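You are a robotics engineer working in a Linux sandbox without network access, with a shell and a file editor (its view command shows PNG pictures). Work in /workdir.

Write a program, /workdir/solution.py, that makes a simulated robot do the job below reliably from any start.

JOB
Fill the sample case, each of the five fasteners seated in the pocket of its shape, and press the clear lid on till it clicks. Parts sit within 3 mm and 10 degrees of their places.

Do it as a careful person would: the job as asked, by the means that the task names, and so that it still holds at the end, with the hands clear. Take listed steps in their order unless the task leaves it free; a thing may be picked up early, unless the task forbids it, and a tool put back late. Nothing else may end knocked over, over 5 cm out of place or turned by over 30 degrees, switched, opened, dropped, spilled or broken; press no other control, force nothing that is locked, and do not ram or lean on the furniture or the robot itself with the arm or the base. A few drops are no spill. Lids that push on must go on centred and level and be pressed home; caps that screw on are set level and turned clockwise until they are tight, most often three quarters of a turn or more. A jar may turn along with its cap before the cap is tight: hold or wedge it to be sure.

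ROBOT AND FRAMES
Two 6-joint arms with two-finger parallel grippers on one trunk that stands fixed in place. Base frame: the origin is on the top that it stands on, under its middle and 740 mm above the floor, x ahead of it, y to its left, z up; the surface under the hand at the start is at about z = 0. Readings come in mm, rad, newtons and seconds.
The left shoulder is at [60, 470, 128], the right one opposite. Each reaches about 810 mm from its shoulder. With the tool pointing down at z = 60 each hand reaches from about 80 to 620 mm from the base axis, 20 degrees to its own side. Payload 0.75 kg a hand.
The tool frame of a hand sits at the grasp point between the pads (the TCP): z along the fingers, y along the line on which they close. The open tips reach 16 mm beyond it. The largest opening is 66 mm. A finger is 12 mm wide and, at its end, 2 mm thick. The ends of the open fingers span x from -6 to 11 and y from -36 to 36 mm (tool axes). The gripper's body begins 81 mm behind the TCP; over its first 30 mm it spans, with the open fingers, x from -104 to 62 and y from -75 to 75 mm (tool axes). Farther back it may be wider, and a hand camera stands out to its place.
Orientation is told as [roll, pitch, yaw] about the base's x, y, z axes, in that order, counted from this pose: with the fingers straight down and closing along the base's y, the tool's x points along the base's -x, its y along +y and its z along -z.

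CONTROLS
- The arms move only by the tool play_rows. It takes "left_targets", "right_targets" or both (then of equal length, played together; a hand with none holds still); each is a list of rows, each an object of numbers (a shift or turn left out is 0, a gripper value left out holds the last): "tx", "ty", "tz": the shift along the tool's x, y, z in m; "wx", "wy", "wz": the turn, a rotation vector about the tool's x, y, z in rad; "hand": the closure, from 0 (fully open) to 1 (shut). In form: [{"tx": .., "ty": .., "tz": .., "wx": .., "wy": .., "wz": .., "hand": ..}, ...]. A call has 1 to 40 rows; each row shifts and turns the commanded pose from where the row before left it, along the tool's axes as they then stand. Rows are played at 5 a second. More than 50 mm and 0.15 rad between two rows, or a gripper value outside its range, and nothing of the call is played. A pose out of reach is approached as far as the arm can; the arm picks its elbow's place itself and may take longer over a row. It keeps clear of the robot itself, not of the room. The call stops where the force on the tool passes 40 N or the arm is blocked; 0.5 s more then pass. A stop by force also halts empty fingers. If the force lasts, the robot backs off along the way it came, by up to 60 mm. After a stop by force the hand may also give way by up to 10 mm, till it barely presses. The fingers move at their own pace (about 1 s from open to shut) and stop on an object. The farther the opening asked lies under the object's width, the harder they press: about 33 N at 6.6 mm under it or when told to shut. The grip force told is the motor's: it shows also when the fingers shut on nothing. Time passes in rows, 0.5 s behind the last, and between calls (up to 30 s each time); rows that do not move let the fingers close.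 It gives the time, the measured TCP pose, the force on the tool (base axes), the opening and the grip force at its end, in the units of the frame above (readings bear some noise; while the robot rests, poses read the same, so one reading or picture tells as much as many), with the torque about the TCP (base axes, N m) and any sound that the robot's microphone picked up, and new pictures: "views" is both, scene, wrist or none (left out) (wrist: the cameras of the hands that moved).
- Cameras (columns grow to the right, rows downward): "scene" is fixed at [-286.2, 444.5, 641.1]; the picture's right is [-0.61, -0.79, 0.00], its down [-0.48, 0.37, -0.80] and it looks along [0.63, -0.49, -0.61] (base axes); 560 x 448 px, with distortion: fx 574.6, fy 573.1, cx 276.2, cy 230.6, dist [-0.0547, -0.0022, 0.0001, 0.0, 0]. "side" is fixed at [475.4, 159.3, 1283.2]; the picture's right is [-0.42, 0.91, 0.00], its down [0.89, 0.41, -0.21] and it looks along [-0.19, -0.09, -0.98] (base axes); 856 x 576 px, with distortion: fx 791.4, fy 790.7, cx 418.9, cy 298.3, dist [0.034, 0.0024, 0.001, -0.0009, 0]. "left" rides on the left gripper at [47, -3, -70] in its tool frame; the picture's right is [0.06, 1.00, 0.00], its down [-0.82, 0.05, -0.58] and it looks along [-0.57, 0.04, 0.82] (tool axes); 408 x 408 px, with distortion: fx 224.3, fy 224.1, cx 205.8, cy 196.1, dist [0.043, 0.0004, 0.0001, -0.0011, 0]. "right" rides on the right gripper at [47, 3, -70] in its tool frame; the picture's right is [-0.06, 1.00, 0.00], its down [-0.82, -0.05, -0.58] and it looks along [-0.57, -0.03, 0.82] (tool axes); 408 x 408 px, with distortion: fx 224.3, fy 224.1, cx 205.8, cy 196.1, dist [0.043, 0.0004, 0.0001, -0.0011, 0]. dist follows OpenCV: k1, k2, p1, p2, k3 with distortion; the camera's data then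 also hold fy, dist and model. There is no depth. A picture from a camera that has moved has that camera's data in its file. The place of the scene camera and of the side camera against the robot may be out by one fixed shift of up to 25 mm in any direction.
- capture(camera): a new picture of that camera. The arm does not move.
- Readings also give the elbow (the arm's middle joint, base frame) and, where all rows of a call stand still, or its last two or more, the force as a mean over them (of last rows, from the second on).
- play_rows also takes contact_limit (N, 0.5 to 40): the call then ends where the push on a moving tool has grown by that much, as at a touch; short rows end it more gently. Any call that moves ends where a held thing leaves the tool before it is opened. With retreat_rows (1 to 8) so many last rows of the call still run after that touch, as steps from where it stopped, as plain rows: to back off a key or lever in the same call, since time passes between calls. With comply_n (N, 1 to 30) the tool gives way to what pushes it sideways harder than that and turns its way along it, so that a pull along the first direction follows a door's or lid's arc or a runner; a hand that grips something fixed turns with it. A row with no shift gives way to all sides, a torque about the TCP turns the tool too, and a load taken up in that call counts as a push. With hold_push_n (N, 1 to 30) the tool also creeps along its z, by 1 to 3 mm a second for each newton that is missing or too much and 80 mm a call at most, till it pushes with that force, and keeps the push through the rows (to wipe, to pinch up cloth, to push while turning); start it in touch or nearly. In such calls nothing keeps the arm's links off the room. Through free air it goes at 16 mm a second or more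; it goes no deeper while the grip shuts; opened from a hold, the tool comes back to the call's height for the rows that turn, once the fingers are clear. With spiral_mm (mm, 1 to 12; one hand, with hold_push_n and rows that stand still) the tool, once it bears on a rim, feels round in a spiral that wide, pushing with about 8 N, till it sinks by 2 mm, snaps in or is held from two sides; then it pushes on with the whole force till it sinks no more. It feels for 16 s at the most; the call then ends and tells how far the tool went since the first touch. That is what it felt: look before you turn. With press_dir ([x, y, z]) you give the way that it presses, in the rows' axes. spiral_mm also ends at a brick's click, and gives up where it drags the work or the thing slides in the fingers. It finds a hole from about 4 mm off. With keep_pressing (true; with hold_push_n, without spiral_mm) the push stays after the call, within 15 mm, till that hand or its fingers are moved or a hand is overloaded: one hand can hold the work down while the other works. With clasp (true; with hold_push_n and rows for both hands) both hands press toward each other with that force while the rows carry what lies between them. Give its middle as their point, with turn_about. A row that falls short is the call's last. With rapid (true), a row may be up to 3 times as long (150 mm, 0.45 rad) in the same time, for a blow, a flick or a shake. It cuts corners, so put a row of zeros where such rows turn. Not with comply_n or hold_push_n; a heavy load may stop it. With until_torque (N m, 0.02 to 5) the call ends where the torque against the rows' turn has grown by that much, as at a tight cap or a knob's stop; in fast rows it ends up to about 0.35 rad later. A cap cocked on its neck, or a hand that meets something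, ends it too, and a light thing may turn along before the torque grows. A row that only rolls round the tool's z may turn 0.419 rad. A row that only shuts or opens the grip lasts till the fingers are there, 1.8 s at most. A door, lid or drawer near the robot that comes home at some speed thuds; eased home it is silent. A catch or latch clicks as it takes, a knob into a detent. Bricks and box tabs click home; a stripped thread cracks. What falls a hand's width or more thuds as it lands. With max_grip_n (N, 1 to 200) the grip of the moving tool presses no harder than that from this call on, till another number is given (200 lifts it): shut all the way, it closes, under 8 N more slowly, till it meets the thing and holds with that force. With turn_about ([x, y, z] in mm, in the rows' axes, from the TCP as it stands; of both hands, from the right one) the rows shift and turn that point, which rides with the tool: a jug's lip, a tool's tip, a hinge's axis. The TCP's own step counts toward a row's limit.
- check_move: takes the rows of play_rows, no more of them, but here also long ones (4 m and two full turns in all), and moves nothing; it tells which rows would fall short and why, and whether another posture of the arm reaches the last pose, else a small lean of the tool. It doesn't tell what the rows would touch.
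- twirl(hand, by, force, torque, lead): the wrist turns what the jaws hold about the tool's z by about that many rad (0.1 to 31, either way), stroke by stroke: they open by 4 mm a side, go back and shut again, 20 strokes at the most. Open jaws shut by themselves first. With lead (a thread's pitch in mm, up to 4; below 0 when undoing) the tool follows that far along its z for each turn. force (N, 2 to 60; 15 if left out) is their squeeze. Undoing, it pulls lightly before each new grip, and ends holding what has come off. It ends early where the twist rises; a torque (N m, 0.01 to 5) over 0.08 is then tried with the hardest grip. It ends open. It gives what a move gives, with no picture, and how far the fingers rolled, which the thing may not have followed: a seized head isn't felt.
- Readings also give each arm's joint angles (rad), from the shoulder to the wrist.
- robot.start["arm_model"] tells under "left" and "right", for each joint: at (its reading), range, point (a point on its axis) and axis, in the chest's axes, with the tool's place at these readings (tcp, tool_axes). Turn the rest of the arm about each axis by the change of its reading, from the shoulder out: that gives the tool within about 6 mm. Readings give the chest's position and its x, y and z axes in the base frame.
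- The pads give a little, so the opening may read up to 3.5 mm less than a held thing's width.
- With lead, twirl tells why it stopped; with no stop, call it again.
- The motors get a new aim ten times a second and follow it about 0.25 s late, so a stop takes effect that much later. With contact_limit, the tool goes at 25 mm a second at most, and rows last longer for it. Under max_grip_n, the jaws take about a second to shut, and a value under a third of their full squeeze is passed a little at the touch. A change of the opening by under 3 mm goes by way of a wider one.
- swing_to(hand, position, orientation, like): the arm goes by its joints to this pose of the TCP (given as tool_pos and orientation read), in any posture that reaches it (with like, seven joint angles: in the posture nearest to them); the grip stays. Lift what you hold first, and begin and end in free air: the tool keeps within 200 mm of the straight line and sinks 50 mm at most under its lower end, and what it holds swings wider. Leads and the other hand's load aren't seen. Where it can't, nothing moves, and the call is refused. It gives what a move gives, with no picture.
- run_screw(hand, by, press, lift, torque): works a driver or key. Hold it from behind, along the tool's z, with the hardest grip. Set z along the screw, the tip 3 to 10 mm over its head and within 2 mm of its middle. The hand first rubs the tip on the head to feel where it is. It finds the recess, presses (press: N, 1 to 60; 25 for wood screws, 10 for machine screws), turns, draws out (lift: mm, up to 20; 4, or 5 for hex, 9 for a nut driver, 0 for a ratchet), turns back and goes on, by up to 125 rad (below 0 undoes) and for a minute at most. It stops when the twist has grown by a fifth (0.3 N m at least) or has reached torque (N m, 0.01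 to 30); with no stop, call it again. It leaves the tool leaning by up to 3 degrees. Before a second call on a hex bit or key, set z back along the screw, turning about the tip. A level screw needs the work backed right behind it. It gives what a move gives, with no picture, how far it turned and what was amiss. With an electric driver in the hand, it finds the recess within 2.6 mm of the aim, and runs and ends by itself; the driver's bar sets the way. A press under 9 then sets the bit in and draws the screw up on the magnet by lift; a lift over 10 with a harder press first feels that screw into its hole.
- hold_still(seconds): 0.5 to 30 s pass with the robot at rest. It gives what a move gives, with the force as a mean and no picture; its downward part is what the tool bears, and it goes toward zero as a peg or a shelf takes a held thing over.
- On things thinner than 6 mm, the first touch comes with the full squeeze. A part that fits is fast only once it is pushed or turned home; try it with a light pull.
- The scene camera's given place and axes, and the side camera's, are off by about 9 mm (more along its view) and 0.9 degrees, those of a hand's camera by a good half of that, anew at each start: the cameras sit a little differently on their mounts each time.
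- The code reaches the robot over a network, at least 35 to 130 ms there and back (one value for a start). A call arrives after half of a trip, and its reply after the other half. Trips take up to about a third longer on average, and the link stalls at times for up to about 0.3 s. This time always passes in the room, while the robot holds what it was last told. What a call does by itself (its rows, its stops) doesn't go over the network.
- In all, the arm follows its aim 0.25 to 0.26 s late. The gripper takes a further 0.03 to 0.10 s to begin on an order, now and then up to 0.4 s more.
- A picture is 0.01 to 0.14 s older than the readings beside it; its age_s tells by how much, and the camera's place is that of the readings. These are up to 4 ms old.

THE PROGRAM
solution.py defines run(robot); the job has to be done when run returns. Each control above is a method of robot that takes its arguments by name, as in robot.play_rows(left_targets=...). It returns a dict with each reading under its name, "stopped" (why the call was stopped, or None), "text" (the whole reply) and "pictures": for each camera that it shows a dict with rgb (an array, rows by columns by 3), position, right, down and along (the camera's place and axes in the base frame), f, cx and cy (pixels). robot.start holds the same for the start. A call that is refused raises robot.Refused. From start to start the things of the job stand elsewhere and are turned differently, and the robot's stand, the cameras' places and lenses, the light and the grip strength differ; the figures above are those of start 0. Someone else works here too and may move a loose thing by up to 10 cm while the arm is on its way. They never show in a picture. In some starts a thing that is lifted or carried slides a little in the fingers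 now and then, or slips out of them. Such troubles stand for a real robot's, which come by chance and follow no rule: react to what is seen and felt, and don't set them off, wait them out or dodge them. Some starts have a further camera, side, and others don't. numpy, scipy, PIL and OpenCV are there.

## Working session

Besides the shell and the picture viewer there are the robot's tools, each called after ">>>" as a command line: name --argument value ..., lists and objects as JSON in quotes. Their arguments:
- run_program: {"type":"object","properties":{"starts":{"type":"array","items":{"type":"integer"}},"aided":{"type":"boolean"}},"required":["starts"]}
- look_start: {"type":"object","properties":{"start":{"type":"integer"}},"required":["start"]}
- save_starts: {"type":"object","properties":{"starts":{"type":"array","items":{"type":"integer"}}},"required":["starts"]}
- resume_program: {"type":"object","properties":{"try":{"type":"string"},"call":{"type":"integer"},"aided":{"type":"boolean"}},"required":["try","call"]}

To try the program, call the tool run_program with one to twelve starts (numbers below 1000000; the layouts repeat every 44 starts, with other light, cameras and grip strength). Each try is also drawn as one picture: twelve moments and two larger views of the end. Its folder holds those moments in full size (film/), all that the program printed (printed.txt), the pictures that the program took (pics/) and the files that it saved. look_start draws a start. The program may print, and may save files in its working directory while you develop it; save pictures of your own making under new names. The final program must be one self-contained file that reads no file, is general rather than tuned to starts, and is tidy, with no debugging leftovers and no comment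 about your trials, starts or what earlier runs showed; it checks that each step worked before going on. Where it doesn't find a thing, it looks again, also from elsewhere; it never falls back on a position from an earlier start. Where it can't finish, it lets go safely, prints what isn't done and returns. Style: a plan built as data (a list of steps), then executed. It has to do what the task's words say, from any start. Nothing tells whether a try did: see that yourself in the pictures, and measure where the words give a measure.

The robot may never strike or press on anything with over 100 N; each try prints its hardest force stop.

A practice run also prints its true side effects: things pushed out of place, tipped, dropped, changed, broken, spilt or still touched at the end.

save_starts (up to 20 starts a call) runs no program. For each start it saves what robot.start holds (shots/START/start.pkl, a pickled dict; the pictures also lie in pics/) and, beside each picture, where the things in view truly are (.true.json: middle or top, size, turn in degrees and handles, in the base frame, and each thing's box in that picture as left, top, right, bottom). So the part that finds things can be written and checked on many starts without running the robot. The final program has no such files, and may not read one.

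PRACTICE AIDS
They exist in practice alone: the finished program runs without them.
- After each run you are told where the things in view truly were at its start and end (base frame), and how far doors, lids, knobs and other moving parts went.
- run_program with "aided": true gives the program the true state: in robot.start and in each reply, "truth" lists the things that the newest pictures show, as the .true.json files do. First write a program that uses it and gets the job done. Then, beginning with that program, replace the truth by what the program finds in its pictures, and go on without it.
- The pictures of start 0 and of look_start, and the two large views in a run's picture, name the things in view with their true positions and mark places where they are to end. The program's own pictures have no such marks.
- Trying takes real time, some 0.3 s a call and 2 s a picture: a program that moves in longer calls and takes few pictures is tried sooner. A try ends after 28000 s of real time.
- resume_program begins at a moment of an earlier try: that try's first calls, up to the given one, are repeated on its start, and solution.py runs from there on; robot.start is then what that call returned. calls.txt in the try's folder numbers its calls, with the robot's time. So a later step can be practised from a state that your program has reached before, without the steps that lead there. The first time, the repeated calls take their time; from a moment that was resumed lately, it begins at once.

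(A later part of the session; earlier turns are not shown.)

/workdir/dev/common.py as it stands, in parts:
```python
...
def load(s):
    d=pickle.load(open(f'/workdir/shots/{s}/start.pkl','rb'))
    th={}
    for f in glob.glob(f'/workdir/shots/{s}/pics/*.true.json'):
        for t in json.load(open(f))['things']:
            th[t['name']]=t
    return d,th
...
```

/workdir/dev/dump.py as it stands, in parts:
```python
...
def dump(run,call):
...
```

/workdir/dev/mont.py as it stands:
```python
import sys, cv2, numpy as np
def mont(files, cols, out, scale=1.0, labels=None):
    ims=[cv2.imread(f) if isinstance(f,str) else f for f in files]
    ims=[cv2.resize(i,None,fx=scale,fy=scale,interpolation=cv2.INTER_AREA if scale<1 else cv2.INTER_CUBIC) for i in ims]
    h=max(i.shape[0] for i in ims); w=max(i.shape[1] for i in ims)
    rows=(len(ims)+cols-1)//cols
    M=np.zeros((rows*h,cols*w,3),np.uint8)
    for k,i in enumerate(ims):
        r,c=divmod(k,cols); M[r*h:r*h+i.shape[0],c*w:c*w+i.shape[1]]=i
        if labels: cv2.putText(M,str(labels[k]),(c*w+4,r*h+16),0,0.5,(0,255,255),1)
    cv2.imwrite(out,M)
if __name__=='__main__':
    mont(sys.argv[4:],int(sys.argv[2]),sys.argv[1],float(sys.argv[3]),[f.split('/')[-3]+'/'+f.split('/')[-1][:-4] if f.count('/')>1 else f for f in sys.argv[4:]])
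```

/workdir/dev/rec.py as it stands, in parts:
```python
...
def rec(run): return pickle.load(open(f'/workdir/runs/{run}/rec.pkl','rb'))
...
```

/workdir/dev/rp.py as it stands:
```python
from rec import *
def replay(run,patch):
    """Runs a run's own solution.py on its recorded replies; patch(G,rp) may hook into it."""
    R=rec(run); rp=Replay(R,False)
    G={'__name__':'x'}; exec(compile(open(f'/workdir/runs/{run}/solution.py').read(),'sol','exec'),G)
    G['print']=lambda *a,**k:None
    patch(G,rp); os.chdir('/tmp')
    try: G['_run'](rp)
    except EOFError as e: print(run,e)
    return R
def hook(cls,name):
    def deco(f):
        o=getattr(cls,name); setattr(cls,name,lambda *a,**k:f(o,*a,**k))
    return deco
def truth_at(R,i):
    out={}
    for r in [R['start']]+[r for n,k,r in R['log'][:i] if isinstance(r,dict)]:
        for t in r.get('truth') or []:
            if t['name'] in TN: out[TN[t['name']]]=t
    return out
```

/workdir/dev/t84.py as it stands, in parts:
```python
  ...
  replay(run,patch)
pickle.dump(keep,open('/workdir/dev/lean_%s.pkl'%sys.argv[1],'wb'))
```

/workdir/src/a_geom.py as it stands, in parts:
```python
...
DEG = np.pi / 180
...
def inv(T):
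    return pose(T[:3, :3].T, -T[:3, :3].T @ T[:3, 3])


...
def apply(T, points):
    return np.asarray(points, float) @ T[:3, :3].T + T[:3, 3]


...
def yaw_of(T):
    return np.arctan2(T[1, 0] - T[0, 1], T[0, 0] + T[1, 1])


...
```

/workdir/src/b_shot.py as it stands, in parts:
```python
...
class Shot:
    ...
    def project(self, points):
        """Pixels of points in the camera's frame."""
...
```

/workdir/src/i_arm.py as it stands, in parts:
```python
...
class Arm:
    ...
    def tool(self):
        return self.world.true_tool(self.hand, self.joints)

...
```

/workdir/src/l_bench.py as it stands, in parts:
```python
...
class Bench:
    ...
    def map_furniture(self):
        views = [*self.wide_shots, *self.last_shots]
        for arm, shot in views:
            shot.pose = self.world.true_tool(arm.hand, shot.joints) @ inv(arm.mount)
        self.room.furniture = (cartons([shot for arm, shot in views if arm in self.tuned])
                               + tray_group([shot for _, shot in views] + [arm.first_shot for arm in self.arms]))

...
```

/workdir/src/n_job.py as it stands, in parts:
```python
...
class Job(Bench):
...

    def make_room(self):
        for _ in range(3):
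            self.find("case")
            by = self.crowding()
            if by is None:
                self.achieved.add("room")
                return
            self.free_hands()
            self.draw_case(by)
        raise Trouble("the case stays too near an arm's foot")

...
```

```bash
cd /workdir; head -40 runs/051_start157/exp.txt | cut -c1-220; cat > /tmp/a1.py <<'EOF'
import sys; sys.path.insert(0,'/workdir/dev')
from rp import *
def patch(G,rp):
    @hook(G['Bench'],'spot')
    def _(o,J,name,shot,around,toppled):
        r=o(J,name,shot,around,toppled)
        if name=='case': print(rp.i,'spot case around',around[:2,3].round(),[(round(1-m/0.15,2),T[:2,3].round().tolist(),round(yaw_of(T)/DEG)) for m,T in r])
        return r
    @hook(G['Bench'],'look_at')
    def _(o,J,xy,d,*a,**k):
        r=o(J,xy,d,*a,**k); print(rp.i,'look_at',np.round(xy),d,r[0] and r[0].hand,r[0] and r[0].tool[:3,3].round(),'furn',len(J.room.furniture))
        if rp.i>130: raise EOFError
        return r
replay(sys.argv[1],patch)
EOF
python /tmp/a1.py 051_start157 | cut -c1-200
```

```text
93   find case (134,404,0,-179°) (56,156,-0,-174°) calls 70 case 0.09/20 case 0.09/21 case 0.66/202 case 0.64/196 case 0.95/303
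99   find lid (393,152,0,75°) (385,180,0,75°) calls 3 lid 0.99/266 lid 0.18/57 lid 0.99/266
102   find buckle (306,-51,0,30°) (323,-35,0,29°) calls 3 buck 1.00/114 buck 1.00/114
105   find wheel (201,299,0,90°) (192,325,-0,85°) calls 3 whee 1.00/105 whee 1.00/105
108   find two-hole (94,5,0,52°) (107,23,-0,53°) calls 3 two- 1.00/82 two- 1.00/82
111   find cube (266,292,-0,45°) (257,317,-0,36°) calls 3 cube 0.44/34 cube 0.45/34 cube 0.27/20 cube 0.24/18 cube 1.00/68
114   find ball (268,132,0,0°) (260,159,-0,-12°) calls 3 ball 0.77/44 ball 0.79/46 ball 0.77/44 ball 0.81/47 ball 1.00/54
117   find case (51,157,-0,-175°) (59,157,0,-175°) calls 3 case 0.66/182 case 0.54/152 case 0.67/183
120   find buckle (322,-36,0,29°) (321,-36,0,29°) calls 3 buck 0.99/111 buck 0.99/111
121   pick buckle left (322,-36,0,30°) lean 10 r 570 t=195
132     opening 48.8 tips 6.1 skew 0 w 50 buck 1.00/151 buck 1.00/194 buck 1.00/152
135     sight  slid [-0.06 -0.02 -0.01 -0.05  0.10  0.16] F-1 tips 6.2 buck 0.89/135 case 0.53/28
137     sight [ 0.40 -0.13 26.75  0.17 -0.25  0.11] [ 0.09  0.47 26.12  0.47 -0.16 -0.12] F3 tips 6.1 buck 0.91/138 case 0.66/27
141     sight [ 1.28 -0.73 10.98 -0.34  0.11  0.09] [ 1.47 -0.45 11.09  0.06  0.04  0.30] F3 tips 5.9 buck 0.91/138 case 0.53/18
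153     feel 1.6 F 10 -> 10 dz -0.1
154     feel 2.2 F 10 -> 11 dz -0.1
155     feel 2.8 F 11 -> 11 dz 0.0
162   find case (58,157,0,-174°) (52,158,0,-174°) calls 3 case 0.94/158 case 0.45/73 case 0.92/153
162     sight [ 0.32 -1.01  6.98 -0.47  0.23  0.38] [-45.54 14.56 165.49 25.51  3.63 23.50] F-4 tips 5.5 case 0.94/158 case 0.45/73 case 0.92/153
162 >> seat the buckle: the case isn't where it was
167   find case (52,158,0,-174°) (52,158,0,-174°) calls 3 case 0.95/149 case 0.43/68 case 0.94/146
170     sight  slid [-0.10 -0.17 -0.14 -0.06  0.14 -0.11] F0 tips 5.8 buck 0.91/139 case 0.96/51
172     sight [-1.19 -0.79 25.91 -0.30  0.10  0.23] [-1.58 -0.05 25.40 -0.04  0.26  0.19] F4 tips 5.7 buck 0.91/138 case 0.86/36
177     sight [ 2.31 -0.42 10.19  0.10 -0.19 -0.03] [ 2.46 -0.21 10.08  0.26 -0.17  0.03] F4 tips 5.6 buck 0.90/137 case 0.71/24
195     sight [-0.38 -0.07  2.02  0.41  0.45  0.24] [ 0.10  0.04  1.82  0.04  0.39  0.33] F8 tips 5.7 buck 1.00/82 case 0.96/23
203     seat buckle True 1.00/112 [ 0.08  0.04  0.29]
206   find wheel (192,323,-0,85°) (191,323,0,85°) calls 3 whee 1.00/96 whee 1.00/96
209   find case (51,157,0,-174°) (51,157,0,-174°) calls 3 case 0.95/226 case 0.72/144 case 0.95/226
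212   find lid (382,175,0,75°) (382,175,0,75°) calls 3 lid 0.95/243 lid 0.10/30 lid 0.06/19 lid 0.95/243
213   pick wheel left (191,323,0,86°) lean 20 r 197 t=293
224     opening 26.5 tips 6.9 skew 0 w 27 whee 1.00/111 whee 1.00/162 whee 0.93/139
227     sight  slid [ 0.11 -0.11 -0.10 -0.04  0.33 -0.01] F-0 tips 6.9 whee 0.94/142 case 0.82/128
229     sight [-1.07 -0.08 25.29 -0.11  0.07 -0.26] [-0.83  0.45 25.11 -0.07  0.06 -0.03] F3 tips 6.8 whee 0.94/142 case 0.79/127
234     sight [ 0.25 -0.16 10.87  0.06 -0.09  0.07] [ 0.46 -0.32 10.70 -0.16 -0.03 -0.02] F4 tips 6.7 whee 0.88/132 case 0.78/133
260     feel 1.6 F 11 -> 5 dz -3.4
261     sight [ 1.22 -0.27  0.44  0.05  0.38 -0.58] [ 1.47 -0.18  0.49 -0.05  0.50 -0.57] F4 tips 6.6 whee 0.87/130 case 0.80/117
269     seat wheel True 0.99/128 [ 1.10 -0.39  0.06]
272   find two-hole (106,23,-0,54°) (106,23,-0,54°) calls 3 two- 1.00/89 two- 1.00/89
275   find case (52,157,-0,-174°) (52,156,-0,-174°) calls 3 case 0.91/197 case 0.57/128 case 0.92/196
276   pick two-hole left (106,23,-0,54°) lean 10 r 449 t=358
3 look_at [260 330] 380.0 left [275. 361. 310.] furn 0
3 spot case around [260. 330.] [(np.float32(0.34), [134.0, 404.0], -179)]
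6 look_at [490 330] 380.0 left [465. 349. 313.] furn 0
6 spot case around [490. 330.] [(np.float32(0.33), [594.0, 310.0], -89), (np.float32(0.22), [586.0, 302.0], 87)]
9 look_at [510  70] 380.0 left [321. 110. 240.] furn 0
9 spot case around [510.  70.] [(np.float32(0.27), [639.0, 237.0], 3), (np.float32(0.22), [649.0, 235.0], -178)]
12 look_at [240  50] 380.0 left [141. 126. 283.] furn 0
12 spot case around [240.  50.] [(np.float32(0.29), [413.0, 158.0], -34), (np.float32(0.25), [419.0, 152.0], 146)]
16 look_at [ 340 -120] 380.0 right [ 330. -154.  309.] furn 0
16 spot case around [ 340. -120.] [(np.float32(0.32), [320.0, -210.0], -96), (np.float32(0.29), [315.0, -208.0], 86)]
20 look_at [134. 404.] 270.0 left [207. 423. 191.] furn 0
20 spot case around [134. 404.] []
23 look_at [134. 404.] 270.0 left [151. 426. 204.] furn 0
23 spot case around [134. 404.] [(np.float32(0.35), [137.0, 461.0], -135)]
26 look_at [134. 404.] 270.0 left [203. 423. 190.] furn 0
26 spot case around [134. 404.] []
29 look_at [134. 404.] 270.0 left [151. 426. 205.] furn 0
29 spot case around [134. 404.] [(np.float32(0.35), [138.0, 468.0], -129)]
32 look_at [134. 404.] 380.0 left [121. 430. 311.] furn 0
32 spot case around [134. 404.] [(np.float32(0.34), [124.0, 501.0], -88)]
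35 look_at [124. 501.] 270.0 left [184. 457. 193.] furn 0
35 spot case around [124. 501.] []
38 look_at [124. 501.] 270.0 left [153. 502. 205.] furn 0
38 spot case around [124. 501.] [(np.float32(0.34), [141.0, 440.0], -161)]
41 look_at [260 330] 380.0 left [267. 380. 309.] furn 0
41 spot case around [260. 330.] [(np.float32(0.42), [152.0, 162.0], -99), (np.float32(0.25), [158.0, 156.0], 88)]
44 look_at [152. 162.] 270.0 left [150. 139. 202.] furn 0
44 spot case around [152. 162.] [(np.float32(0.52), [113.0, 150.0], -170), (np.float32(0.3), [106.0, 149.0], 11)]
47 look_at [152. 162.] 270.0 left [181. 158. 200.] furn 0
47 spot case around [152. 162.] [(np.float32(0.46), [118.0, 147.0], -168), (np.float32(0.28), [110.0, 148.0], 8)]
50 look_at [490 330] 380.0 left [466. 349. 312.] furn 0
50 spot case around [490. 330.] [(np.float32(0.32), [590.0, 308.0], -88), (np.float32(0.23), [586.0, 302.0], 88)]
53 look_at [590. 308.] 270.0 left [567. 327. 203.] furn 0
53 spot case around [590. 308.] [(np.float32(0.36), [610.0, 308.0], -164), (np.float32(0.33), [603.0, 306.0], 15)]
56 look_at [590. 308.] 270.0 left [520. 295. 184.] furn 0
56 spot case around [590. 308.] [(np.float32(0.35), [595.0, 339.0], -5), (np.float32(0.35), [601.0, 339.0], 176)]
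59 look_at [510  70] 380.0 left [421. 155. 275.] furn 0
59 spot case around [510.  70.] [(np.float32(0.25), [619.0, -222.0], -106)]
63 look_at [ 619. -222.] 270.0 right [ 553. -250.  197.] furn 0
63 spot case around [ 619. -222.] []
67 look_at [ 619. -222.] 270.0 left [474. -39. 174.] furn 0
67 spot case around [ 619. -222.] []
70 look_at [240  50] 380.0 left [142. 126. 285.] furn 0
70 spot case around [240.  50.] [(np.float32(0.29), [416.0, 160.0], -33), (np.float32(0.24), [416.0, 149.0], 142)]
73 look_at [416. 160.] 270.0 left [417. 190. 204.] furn 0
73 spot case around [416. 160.] [(np.float32(0.28), [480.0, 190.0], -91), (np.float32(0.27), [477.0, 182.0], 87)]
76 look_at [416. 160.] 270.0 left [393. 170. 204.] furn 0
76 spot case around [416. 160.] [(np.float32(0.28), [480.0, 151.0], 155), (np.float32(0.24), [474.0, 149.0], -24)]
80 look_at [ 340 -120] 380.0 right [ 336. -156.  313.] furn 0
80 spot case around [ 340. -120.] [(np.float32(0.33), [320.0, -210.0], -96), (np.float32(0.3), [315.0, -208.0], 87)]
83 look_at [ 320. -210.] 270.0 right [ 332. -239.  201.] furn 0
83 spot case around [ 320. -210.] [(np.float32(0.29), [322.0, -211.0], -98), (np.float32(0.25), [318.0, -208.0], 82)]
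86 look_at [ 320. -210.] 270.0 right [ 349. -203.  204.] furn 0
86 spot case around [ 320. -210.] [(np.float32(0.33), [326.0, -215.0], -98), (np.float32(0.28), [320.0, -213.0], 85)]
90 look_at [130 230] 380.0 left [103. 218. 309.] furn 0
90 spot case around [130. 230.] [(np.float32(0.75), [39.0, 142.0], -174), (np.float32(0.54), [42.0, 144.0], 6)]
93 look_at [ 39. 142.] 270.0 left [ 13. 140. 205.] furn 0
93 spot case around [ 39. 142.] [(np.float32(0.73), [38.0, 150.0], -173), (np.float32(0.55), [34.0, 149.0], 7)]
96 look_at [ 56. 156.] 270.0 left [ 75. 132. 198.] furn 0
96 spot case around [ 56. 156.] [(np.float32(0.75), [60.0, 159.0], -174), (np.float32(0.52), [62.0, 159.0], 5)]
99 look_at [393. 152.] 260.0 left [373. 163. 194.] furn 5
102 look_at [306. -51.] 190.0 left [295. -15. 120.] furn 5
105 look_at [201. 299.] 190.0 left [224. 280. 124.] furn 5
108 look_at [94.  5.] 190.0 left [121.  13. 122.] furn 5
111 look_at [266. 292.] 190.0 left [291. 302. 123.] furn 5
114 look_at [268. 132.] 190.0 left [293. 138. 123.] furn 5
117 look_at [ 51. 157.] 270.0 left [ 81. 157. 201.] furn 5
117 spot case around [ 51. 157.] [(np.float32(0.73), [57.0, 157.0], -175), (np.float32(0.52), [59.0, 158.0], 5)]
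120 look_at [322. -36.] 190.0 left [321.  -9. 122.] furn 5
156 spot case around [ 58. 157.] [(np.float32(0.35), [203.0, -121.0], -11)]
162 look_at [ 58. 157.] 270.0 left [ 77. 137. 201.] furn 5
051_start157 
```

```bash
cd /workdir; python dev/mont.py view/m.png 5 0.8 $(ls runs/051_start157/pics/*.png | grep -v '/000_' | head -20)
```

```text
(no output)
```

View /workdir/view/m.png

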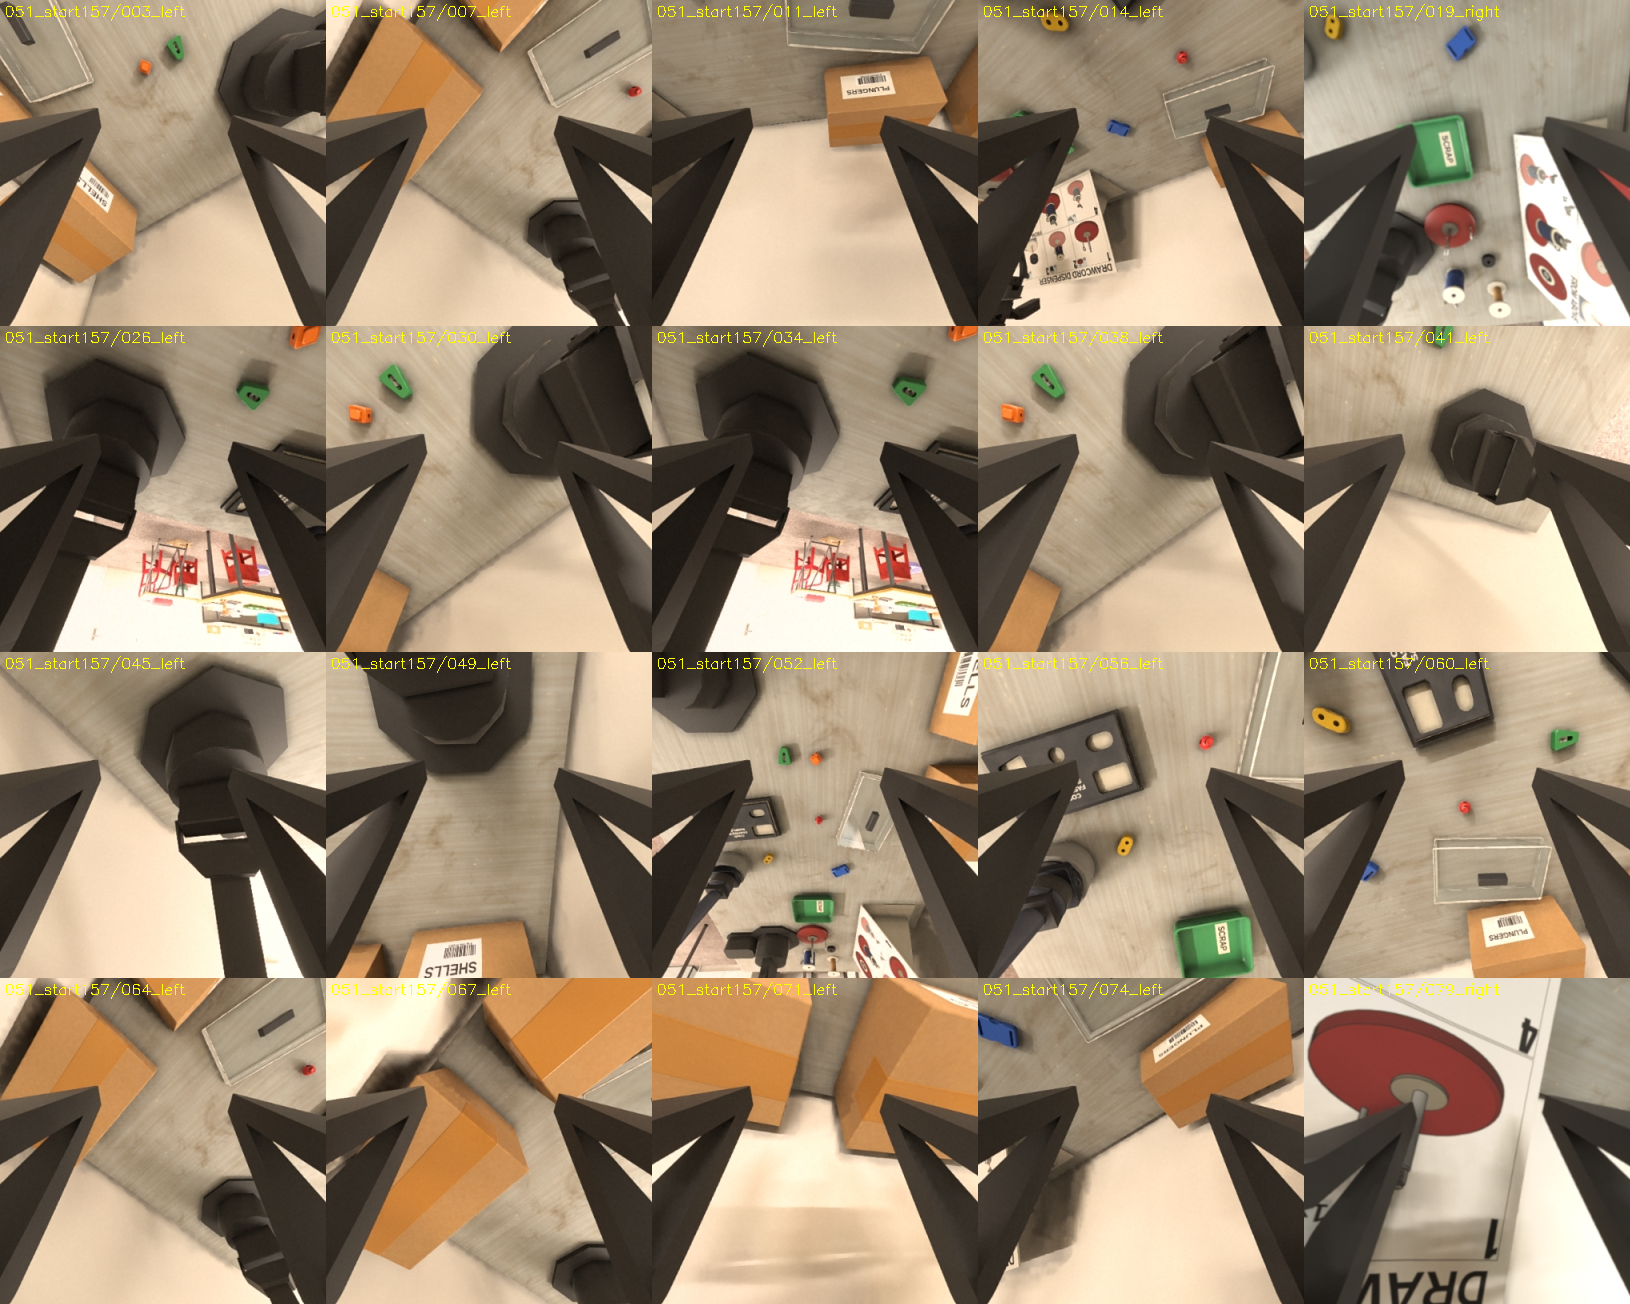

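```bash
cd /workdir; ls -d runs/04[27]_* runs/039_* runs/04[01]_* | tr '\n' ' '; cat > /tmp/a2.py <<'EOF'
import sys; sys.path.insert(0,'/workdir/dev')
from rp import *
import glob
def one(run):
    R=rec(run); out=[]
    def patch(G,rp):
        @hook(G['Bench'],'spot')
        def _(o,J,name,shot,around,*a):
            r=o(J,name,shot,around,*a)
            t=truth_at(R,min(rp.i+60,len(R['log']))).get(name)
            if t is not None and J.wide_shots and shot is J.wide_shots[-1][1]:
                for m,T in r[:1]:
                    out.append((run,rp.i,name,round(float(m),3),int(np.linalg.norm(T[:2,3]-t['centre'][:2])),T[:2,3].round().tolist()))
            return r
        @hook(G['Bench'],'tune')
        def _(o,J,arm): raise EOFError('')
    replay(run,patch)
    return out
runs=sys.argv[2:]
res=[]
for r in runs:
    try: res+=one(r)
    except Exception as e: print(r,'ERR',repr(e)[:80])
pickle.dump(res,open(sys.argv[1],'wb'))
EOF
cd runs; A=$(ls -d 042_* 047_* 039_* 040_* 041_* 2>/dev/null); N=$(echo $A | wc -w); H=$((N/2)); (timeout 550 python /tmp/a2.py /tmp/s1.pkl $(echo $A | cut -d' ' -f1-$H) > /tmp/o1.txt 2>&1 &); timeout 550 python /tmp/a2.py /tmp/s2.pkl $(echo $A | cut -d' ' -f$((H+1))-) > /tmp/o2.txt 2>&1; sleep 15; grep -h ERR /tmp/o1.txt /tmp/o2.txt; ls -la /tmp/s1.pkl /tmp/s2.pkl
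```

```text
runs/039_start20 runs/039_start21 runs/039_start25 runs/039_start31 runs/039_start41 runs/040_start10 runs/040_start2 runs/040_start6 runs/041_start10 runs/042_start100 runs/042_start101 runs/042_start102 runs/042_start103 runs/042_start104 runs/042_start105 runs/042_start106 runs/042_start107 runs/042_start108 runs/042_start109 runs/042_start110 runs/042_start111 runs/047_start112 runs/047_start113 runs/047_start114 runs/047_start115 runs/047_start116 runs/047_start117 runs/047_start118 runs/047_start119 runs/047_start120 runs/047_start121 runs/047_start122 runs/047_start123 -rw-r--r-- 1 agent agent 14939 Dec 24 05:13 /tmp/s1.pkl
-rw-r--r-- 1 agent agent 15659 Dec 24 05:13 /tmp/s2.pkl
```

```bash
cd /workdir; python - <<'EOF'
import pickle,numpy as np,collections
res=pickle.load(open('/tmp/s1.pkl','rb'))+pickle.load(open('/tmp/s2.pkl','rb'))
for name in ('case','lid','buckle','wheel','two-hole','cube','ball'):
    f=(lambda m:round(1-m/.15,2)) if name=='case' else (lambda m:m)
    t=sorted(f(r[3]) for r in res if r[2]==name and r[4]<80); n=sorted(f(r[3]) for r in res if r[2]==name and r[4]>=80)
    print(name,'true',len(t),np.percentile(t,[0,5,25,50,75,95,100]).round(3),'false',len(n),np.percentile(n,[0,5,25,50,75,95,100]).round(3) if n else '')
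    best=collections.defaultdict(list)
    for r in res:
        if r[2]==name: best[r[0]].append((r[3],r[4]))
    b=[min(v) for v in best.values()]
    print('   best per run',sorted(f(m) for m,d in b if d<80),' wrong:',[(k,f(min(v)[0])) for k,v in best.items() if min(v)[1]>=80])
print(sorted((round(1-r[3]/.15,2),r[4]) for r in res if r[2]=='case' and 0.33<1-r[3]/.15<0.6))
EOF
```

```text
case true 69 [0.31  0.35  0.39  0.57  0.67  0.826 0.85 ] false 78 [0.24  0.258 0.302 0.33  0.36  0.447 0.6  ]
   best per run [0.43, 0.51, 0.51, 0.57, 0.59, 0.6, 0.63, 0.63, 0.63, 0.64, 0.65, 0.65, 0.67, 0.67, 0.67, 0.67, 0.69, 0.69, 0.75, 0.75, 0.77, 0.79, 0.79, 0.8, 0.8, 0.8, 0.81, 0.82, 0.83, 0.83, 0.84, 0.85]  wrong: [('042_start109', 0.6)]
lid true 75 [0.013 0.016 0.024 0.031 0.042 0.092 0.132] false 89 [0.056 0.072 0.095 0.12  0.144 0.178 0.199]
   best per run [0.013, 0.014, 0.015, 0.015, 0.016, 0.016, 0.018, 0.018, 0.021, 0.021, 0.022, 0.022, 0.022, 0.024, 0.024, 0.024, 0.026, 0.026, 0.027, 0.027, 0.029, 0.029, 0.03, 0.031, 0.034, 0.035, 0.035, 0.035, 0.036, 0.036, 0.043, 0.056, 0.056]  wrong: []
buckle true 28 [0.014 0.017 0.023 0.031 0.042 0.103 0.13 ] false 34 [0.013 0.015 0.019 0.022 0.032 0.055 0.142]
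   best per run [0.014, 0.016, 0.02, 0.021, 0.021, 0.022, 0.022, 0.023, 0.024, 0.031, 0.036, 0.116]  wrong: [('040_start2', 0.02), ('042_start100', 0.018), ('042_start102', 0.021), ('042_start103', 0.014), ('042_start104', 0.02), ('042_start105', 0.028), ('042_start106', 0.017), ('042_start107', 0.019), ('042_start109', 0.019), ('042_start111', 0.013), ('047_start112', 0.016), ('047_start113', 0.02), ('047_start114', 0.016), ('047_start116', 0.022), ('047_start117', 0.023), ('047_start118', 0.022), ('047_start119', 0.016), ('047_start120', 0.025), ('047_start121', 0.022), ('047_start122', 0.025), ('047_start123', 0.022)]
wheel true 74 [0.019 0.023 0.028 0.035 0.043 0.105 0.178] false 2 [0.188 0.188 0.189 0.19  0.192 0.193 0.193]
   best per run [0.019, 0.02, 0.021, 0.022, 0.023, 0.024, 0.025, 0.025, 0.025, 0.026, 0.027, 0.027, 0.027, 0.028, 0.028, 0.028, 0.028, 0.029, 0.029, 0.029, 0.03, 0.03, 0.031, 0.031, 0.032, 0.034, 0.035, 0.036, 0.038, 0.038, 0.038, 0.04, 0.166]  wrong: []
two-hole true 66 [0.012 0.016 0.02  0.027 0.039 0.137 0.183] false 0 
   best per run [0.012, 0.015, 0.016, 0.016, 0.016, 0.017, 0.017, 0.018, 0.019, 0.019, 0.019, 0.02, 0.02, 0.02, 0.02, 0.02, 0.021, 0.022, 0.022, 0.023, 0.026, 0.026, 0.027, 0.027, 0.027, 0.027, 0.03, 0.03, 0.031, 0.032, 0.038, 0.038, 0.044]  wrong: []
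cube true 85 [0.018 0.024 0.035 0.041 0.047 0.088 0.176] false 2 [0.107 0.11  0.124 0.14  0.157 0.171 0.174]
   best per run [0.018, 0.02, 0.021, 0.024, 0.025, 0.026, 0.026, 0.027, 0.028, 0.029, 0.03, 0.03, 0.031, 0.031, 0.032, 0.033, 0.035, 0.035, 0.036, 0.036, 0.036, 0.038, 0.038, 0.039, 0.039, 0.039, 0.041, 0.041, 0.042, 0.042, 0.046, 0.047, 0.055]  wrong: []
ball true 70 [0.017 0.019 0.023 0.027 0.032 0.11  0.187] false 3 [0.027 0.028 0.033 0.039 0.106 0.16  0.174]
   best per run [0.017, 0.017, 0.018, 0.019, 0.019, 0.019, 0.019, 0.02, 0.02, 0.021, 0.021, 0.022, 0.024, 0.024, 0.024, 0.024, 0.025, 0.025, 0.026, 0.026, 0.026, 0.026, 0.026, 0.027, 0.028, 0.028, 0.03, 0.032, 0.033, 0.035, 0.038]  wrong: [('041_start10', 0.027)]
[(0.33, 82), (0.33, 216), (0.33, 259), (0.33, 321), (0.33, 324), (0.33, 368), (0.33, 375), (0.34, 78), (0.34, 105), (0.34, 364), (0.34, 452), (0.35, 34), (0.35, 36), (0.35, 56), (0.35, 61), (0.35, 73), (0.35, 305), (0.35, 306), (0.35, 427), (0.35, 428), (0.35, 430), (0.35, 527), (0.36, 88), (0.36, 372), (0.36, 550), (0.37, 44), (0.37, 52), (0.37, 52), (0.37, 57), (0.37, 59), (0.37, 60), (0.37, 60), (0.37, 75), (0.37, 89), (0.37, 121), (0.37, 413), (0.37, 456), (0.37, 475), (0.37, 552), (0.37, 585), (0.38, 63), (0.38, 85), (0.39, 45), (0.39, 75), (0.39, 77), (0.4, 61), (0.4, 288), (0.41, 17), (0.41, 105), (0.42, 44), (0.42, 58), (0.42, 112), (0.43, 46), (0.44, 80), (0.44, 405), (0.44, 512), (0.45, 45), (0.45, 69), (0.49, 28), (0.49, 57), (0.49, 72), (0.49, 89), (0.49, 96), (0.51, 15), (0.51, 25), (0.51, 57), (0.51, 69), (0.55, 16), (0.57, 1), (0.57, 6), (0.59, 39), (0.59, 87)]
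```

```bash
cd /workdir; cat > /tmp/a3.py <<'EOF'
import sys; sys.path.insert(0,'/workdir/dev')
from rp import *
from mont import mont
ims=[]
def patch(G,rp):
    @hook(G['Job'],'make_room')
    def _(o,J):
        tray=J.room.furniture[-4][0].mean(0); print('tray',tray.round(),[ (t['centre']) for t in rp.start['truth'] if 'tray' in t['name']])
        for arm,shot in J.wide_shots[1:4]:
            im=shot.rgb[...,::-1].astype(np.uint8).copy()
            for dx,c in ((416,(0,0,255)),):
                P=np.c_[np.full(200,tray[0]+dx),np.linspace(-400,700,200),np.zeros(200)]
                Q=apply(inv(shot.pose),P); px=shot.project(Q[Q[:,2]>20])
                for p in px: cv2.circle(im,tuple(int(v) for v in p),1,c,-1)
            ims.append(im)
        raise EOFError('')
for r in sys.argv[1:]: replay(r,patch)
mont(ims,3,'/workdir/view/m.png',1.0)
EOF
python /tmp/a3.py 047_start113 047_start112 047_start117
```

```text
Traceback (most recent call last):
  File "/tmp/a3.py", line 18, in <module>
    mont(ims,3,'/workdir/view/m.png',1.0)
    ~~~~^^^^^^^^^^^^^^^^^^^^^^^^^^^^^^^^^
  File "/workdir/dev/mont.py", line 5, in mont
    h=max(i.shape[0] for i in ims); w=max(i.shape[1] for i in ims)
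ValueError: max() iterable argument is empty
```

View /workdir/view/m.png

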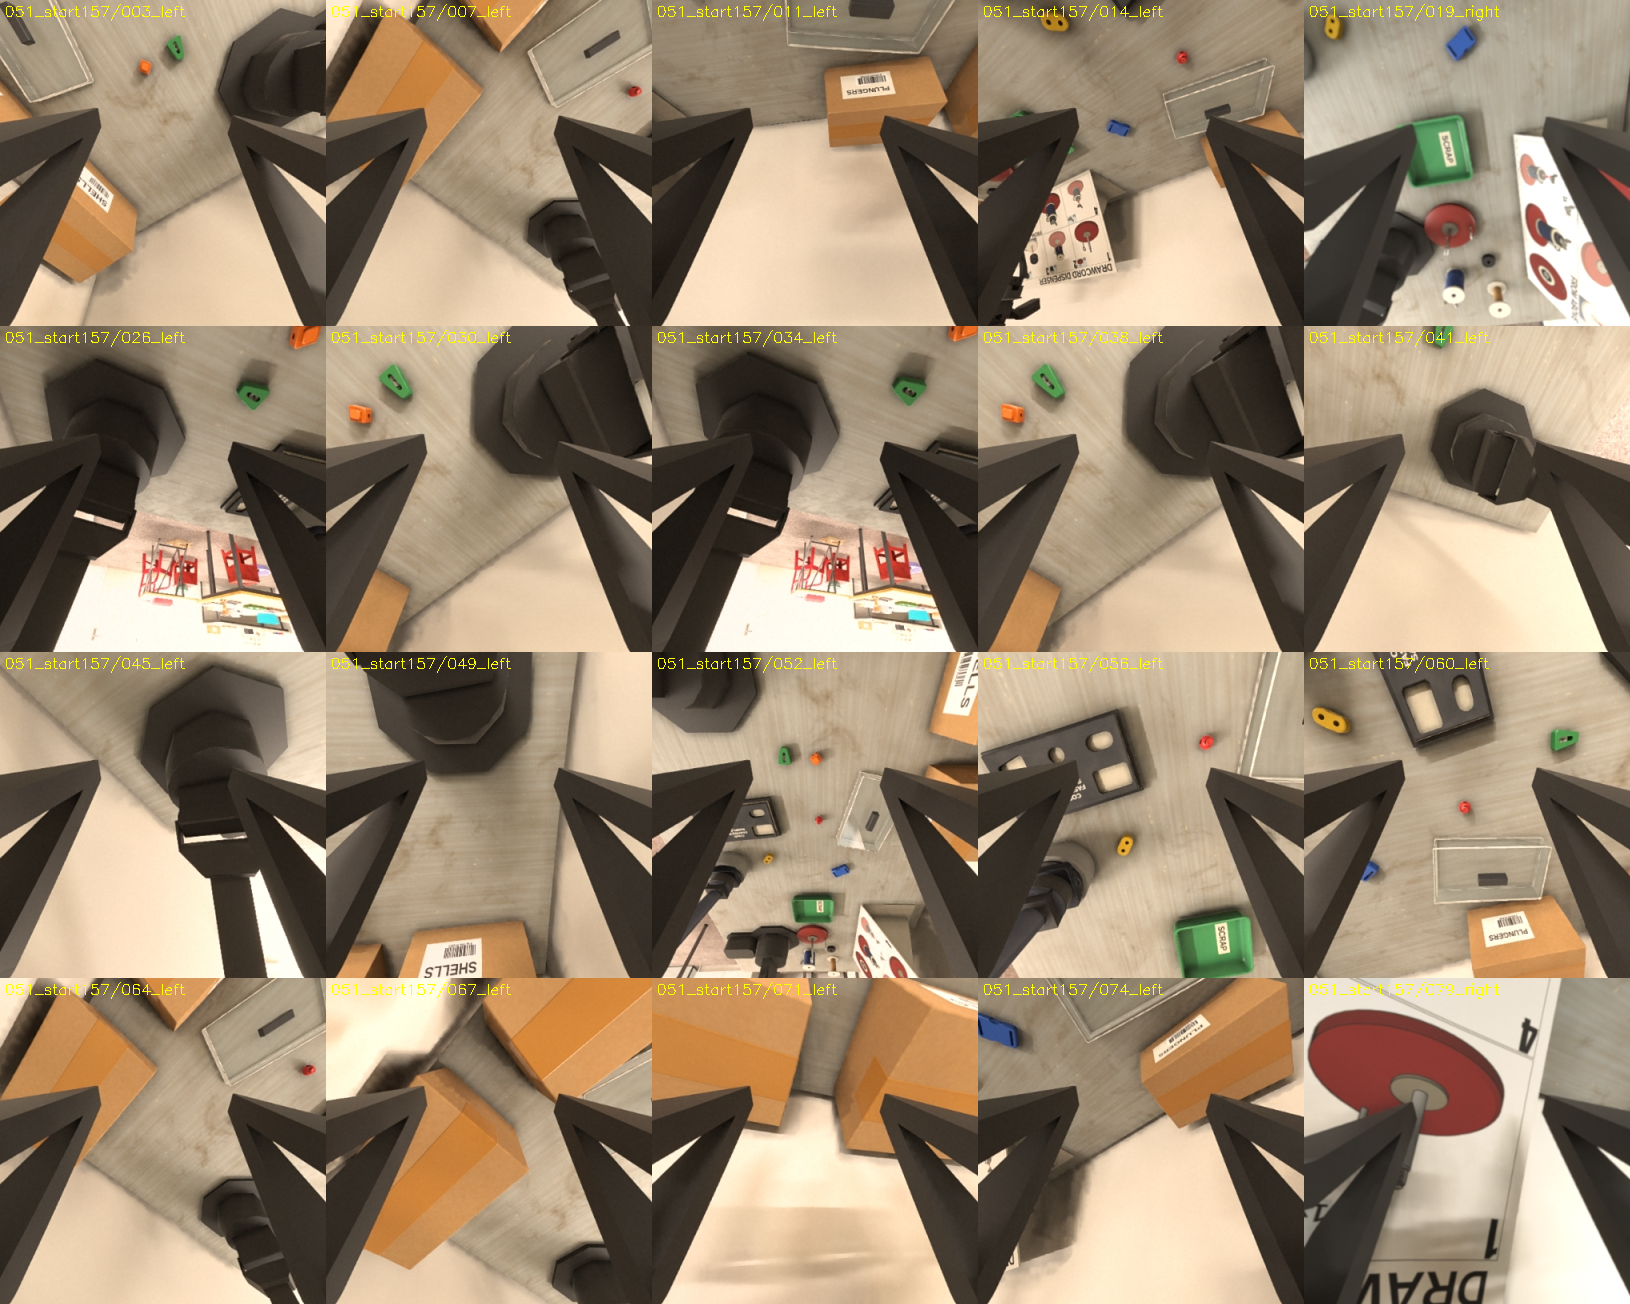

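```bash
cd /workdir; cat > /tmp/a3.py <<'EOF'
import sys; sys.path.insert(0,'/workdir/dev')
from rp import *
from mont import mont
ims=[]
def truetray(R):
    for r in [R['start']]+[r for n,k,r in R['log'] if isinstance(r,dict)]:
        for t in r.get('truth') or []:
            if 'tray' in t['name']: return np.array(t['centre'][:2])
def patch(G,rp):
    tt=truetray(dict(start=rp.start,log=rp.log))
    est=lambda J:(J.room.furniture[-4][0].mean(0)-tt).round() if J.room.furniture else None
    @hook(G['Bench'],'tune')
    def _(o,J,arm):
        J.map_furniture(); a=est(J); J.room.furniture=[]
        o(J,arm); print(tt,'before',a,'after',est(J),end=' ')
        for arm,shot in J.wide_shots[1:4]:
            im=shot.rgb[...,::-1].astype(np.uint8).copy()
            P=np.c_[np.full(200,tt[0]+416),np.linspace(-400,700,200),np.zeros(200)]
            Q=apply(inv(shot.pose),P); px=shot.project(Q[Q[:,2]>20])
            for p in px: cv2.circle(im,tuple(int(v) for v in p),1,(0,0,255),-1)
            ims.append(im)
        raise EOFError('')
for r in sys.argv[2:]: replay(r,patch)
mont(ims[:9],3,sys.argv[1],1.0)
EOF
cd runs; (timeout 500 python /tmp/a3.py /workdir/view/m2.png 042_* > /tmp/o1.txt 2>&1 &); timeout 500 python /tmp/a3.py /workdir/view/m.png 047_*; sleep 20; cat /tmp/o1.txt
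```

```text
[ 335. -230.] before [-25.  10.] after [-25.  10.] 047_start112 
[ 235. -230.] before [ -5. -10.] after [  5. -10.] 047_start113 
[ 285. -280.] before [ 25. -10.] after [ 25. -10.] 047_start114 
[ 335. -280.] before [  5. -10.] after [  5. -10.] 047_start115 
[ 335. -280.] before [5. 0.] after [  5. -10.] 047_start116 
[ 335. -280.] before [-5. 10.] after [-5. 10.] 047_start117 
[ 335. -280.] before [-5.  0.] after [-5.  0.] 047_start118 
[ 285. -230.] before [ 15. -10.] after [ 15. -10.] 047_start119 
[ 335. -280.] before [  5. -10.] after [  5. -10.] 047_start120 
[ 335. -280.] before [-5.  0.] after [-5.  0.] 047_start121 
[ 335. -280.] before [15.  0.] after [15.  0.] 047_start122 
[ 335. -280.] before [ 15. -10.] after [ 15. -10.] 047_start123 
[ 335. -280.] before [  5. -10.] after [  5. -10.] 042_start100 
[ 335. -280.] before [-15.   0.] after [-15.   0.] 042_start101 
[ 335. -280.] before [-5. 10.] after [-5. 10.] 042_start102 
[ 335. -280.] before [ 25. -10.] after [ 15. -10.] 042_start103 
[ 285. -280.] before [-5.  0.] after [-5.  0.] 042_start104 
[ 335. -280.] before [-15.  10.] after [-15.  10.] 042_start105 
[ 285. -180.] before [15.  0.] after [15.  0.] 042_start106 
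[ 335. -280.] before [ 5. 10.] after [ 5. 10.] 042_start107 
[ 285. -180.] before [ -5. -10.] after [5. 0.] 042_start108 
[ 335. -280.] before [-5. 10.] after [-5. 10.] 042_start109 
[ 335. -280.] before [  5. -10.] after [  5. -10.] 042_start110 
[ 335. -230.] before [ 5. 10.] after [-5. 10.] 042_start111 
```

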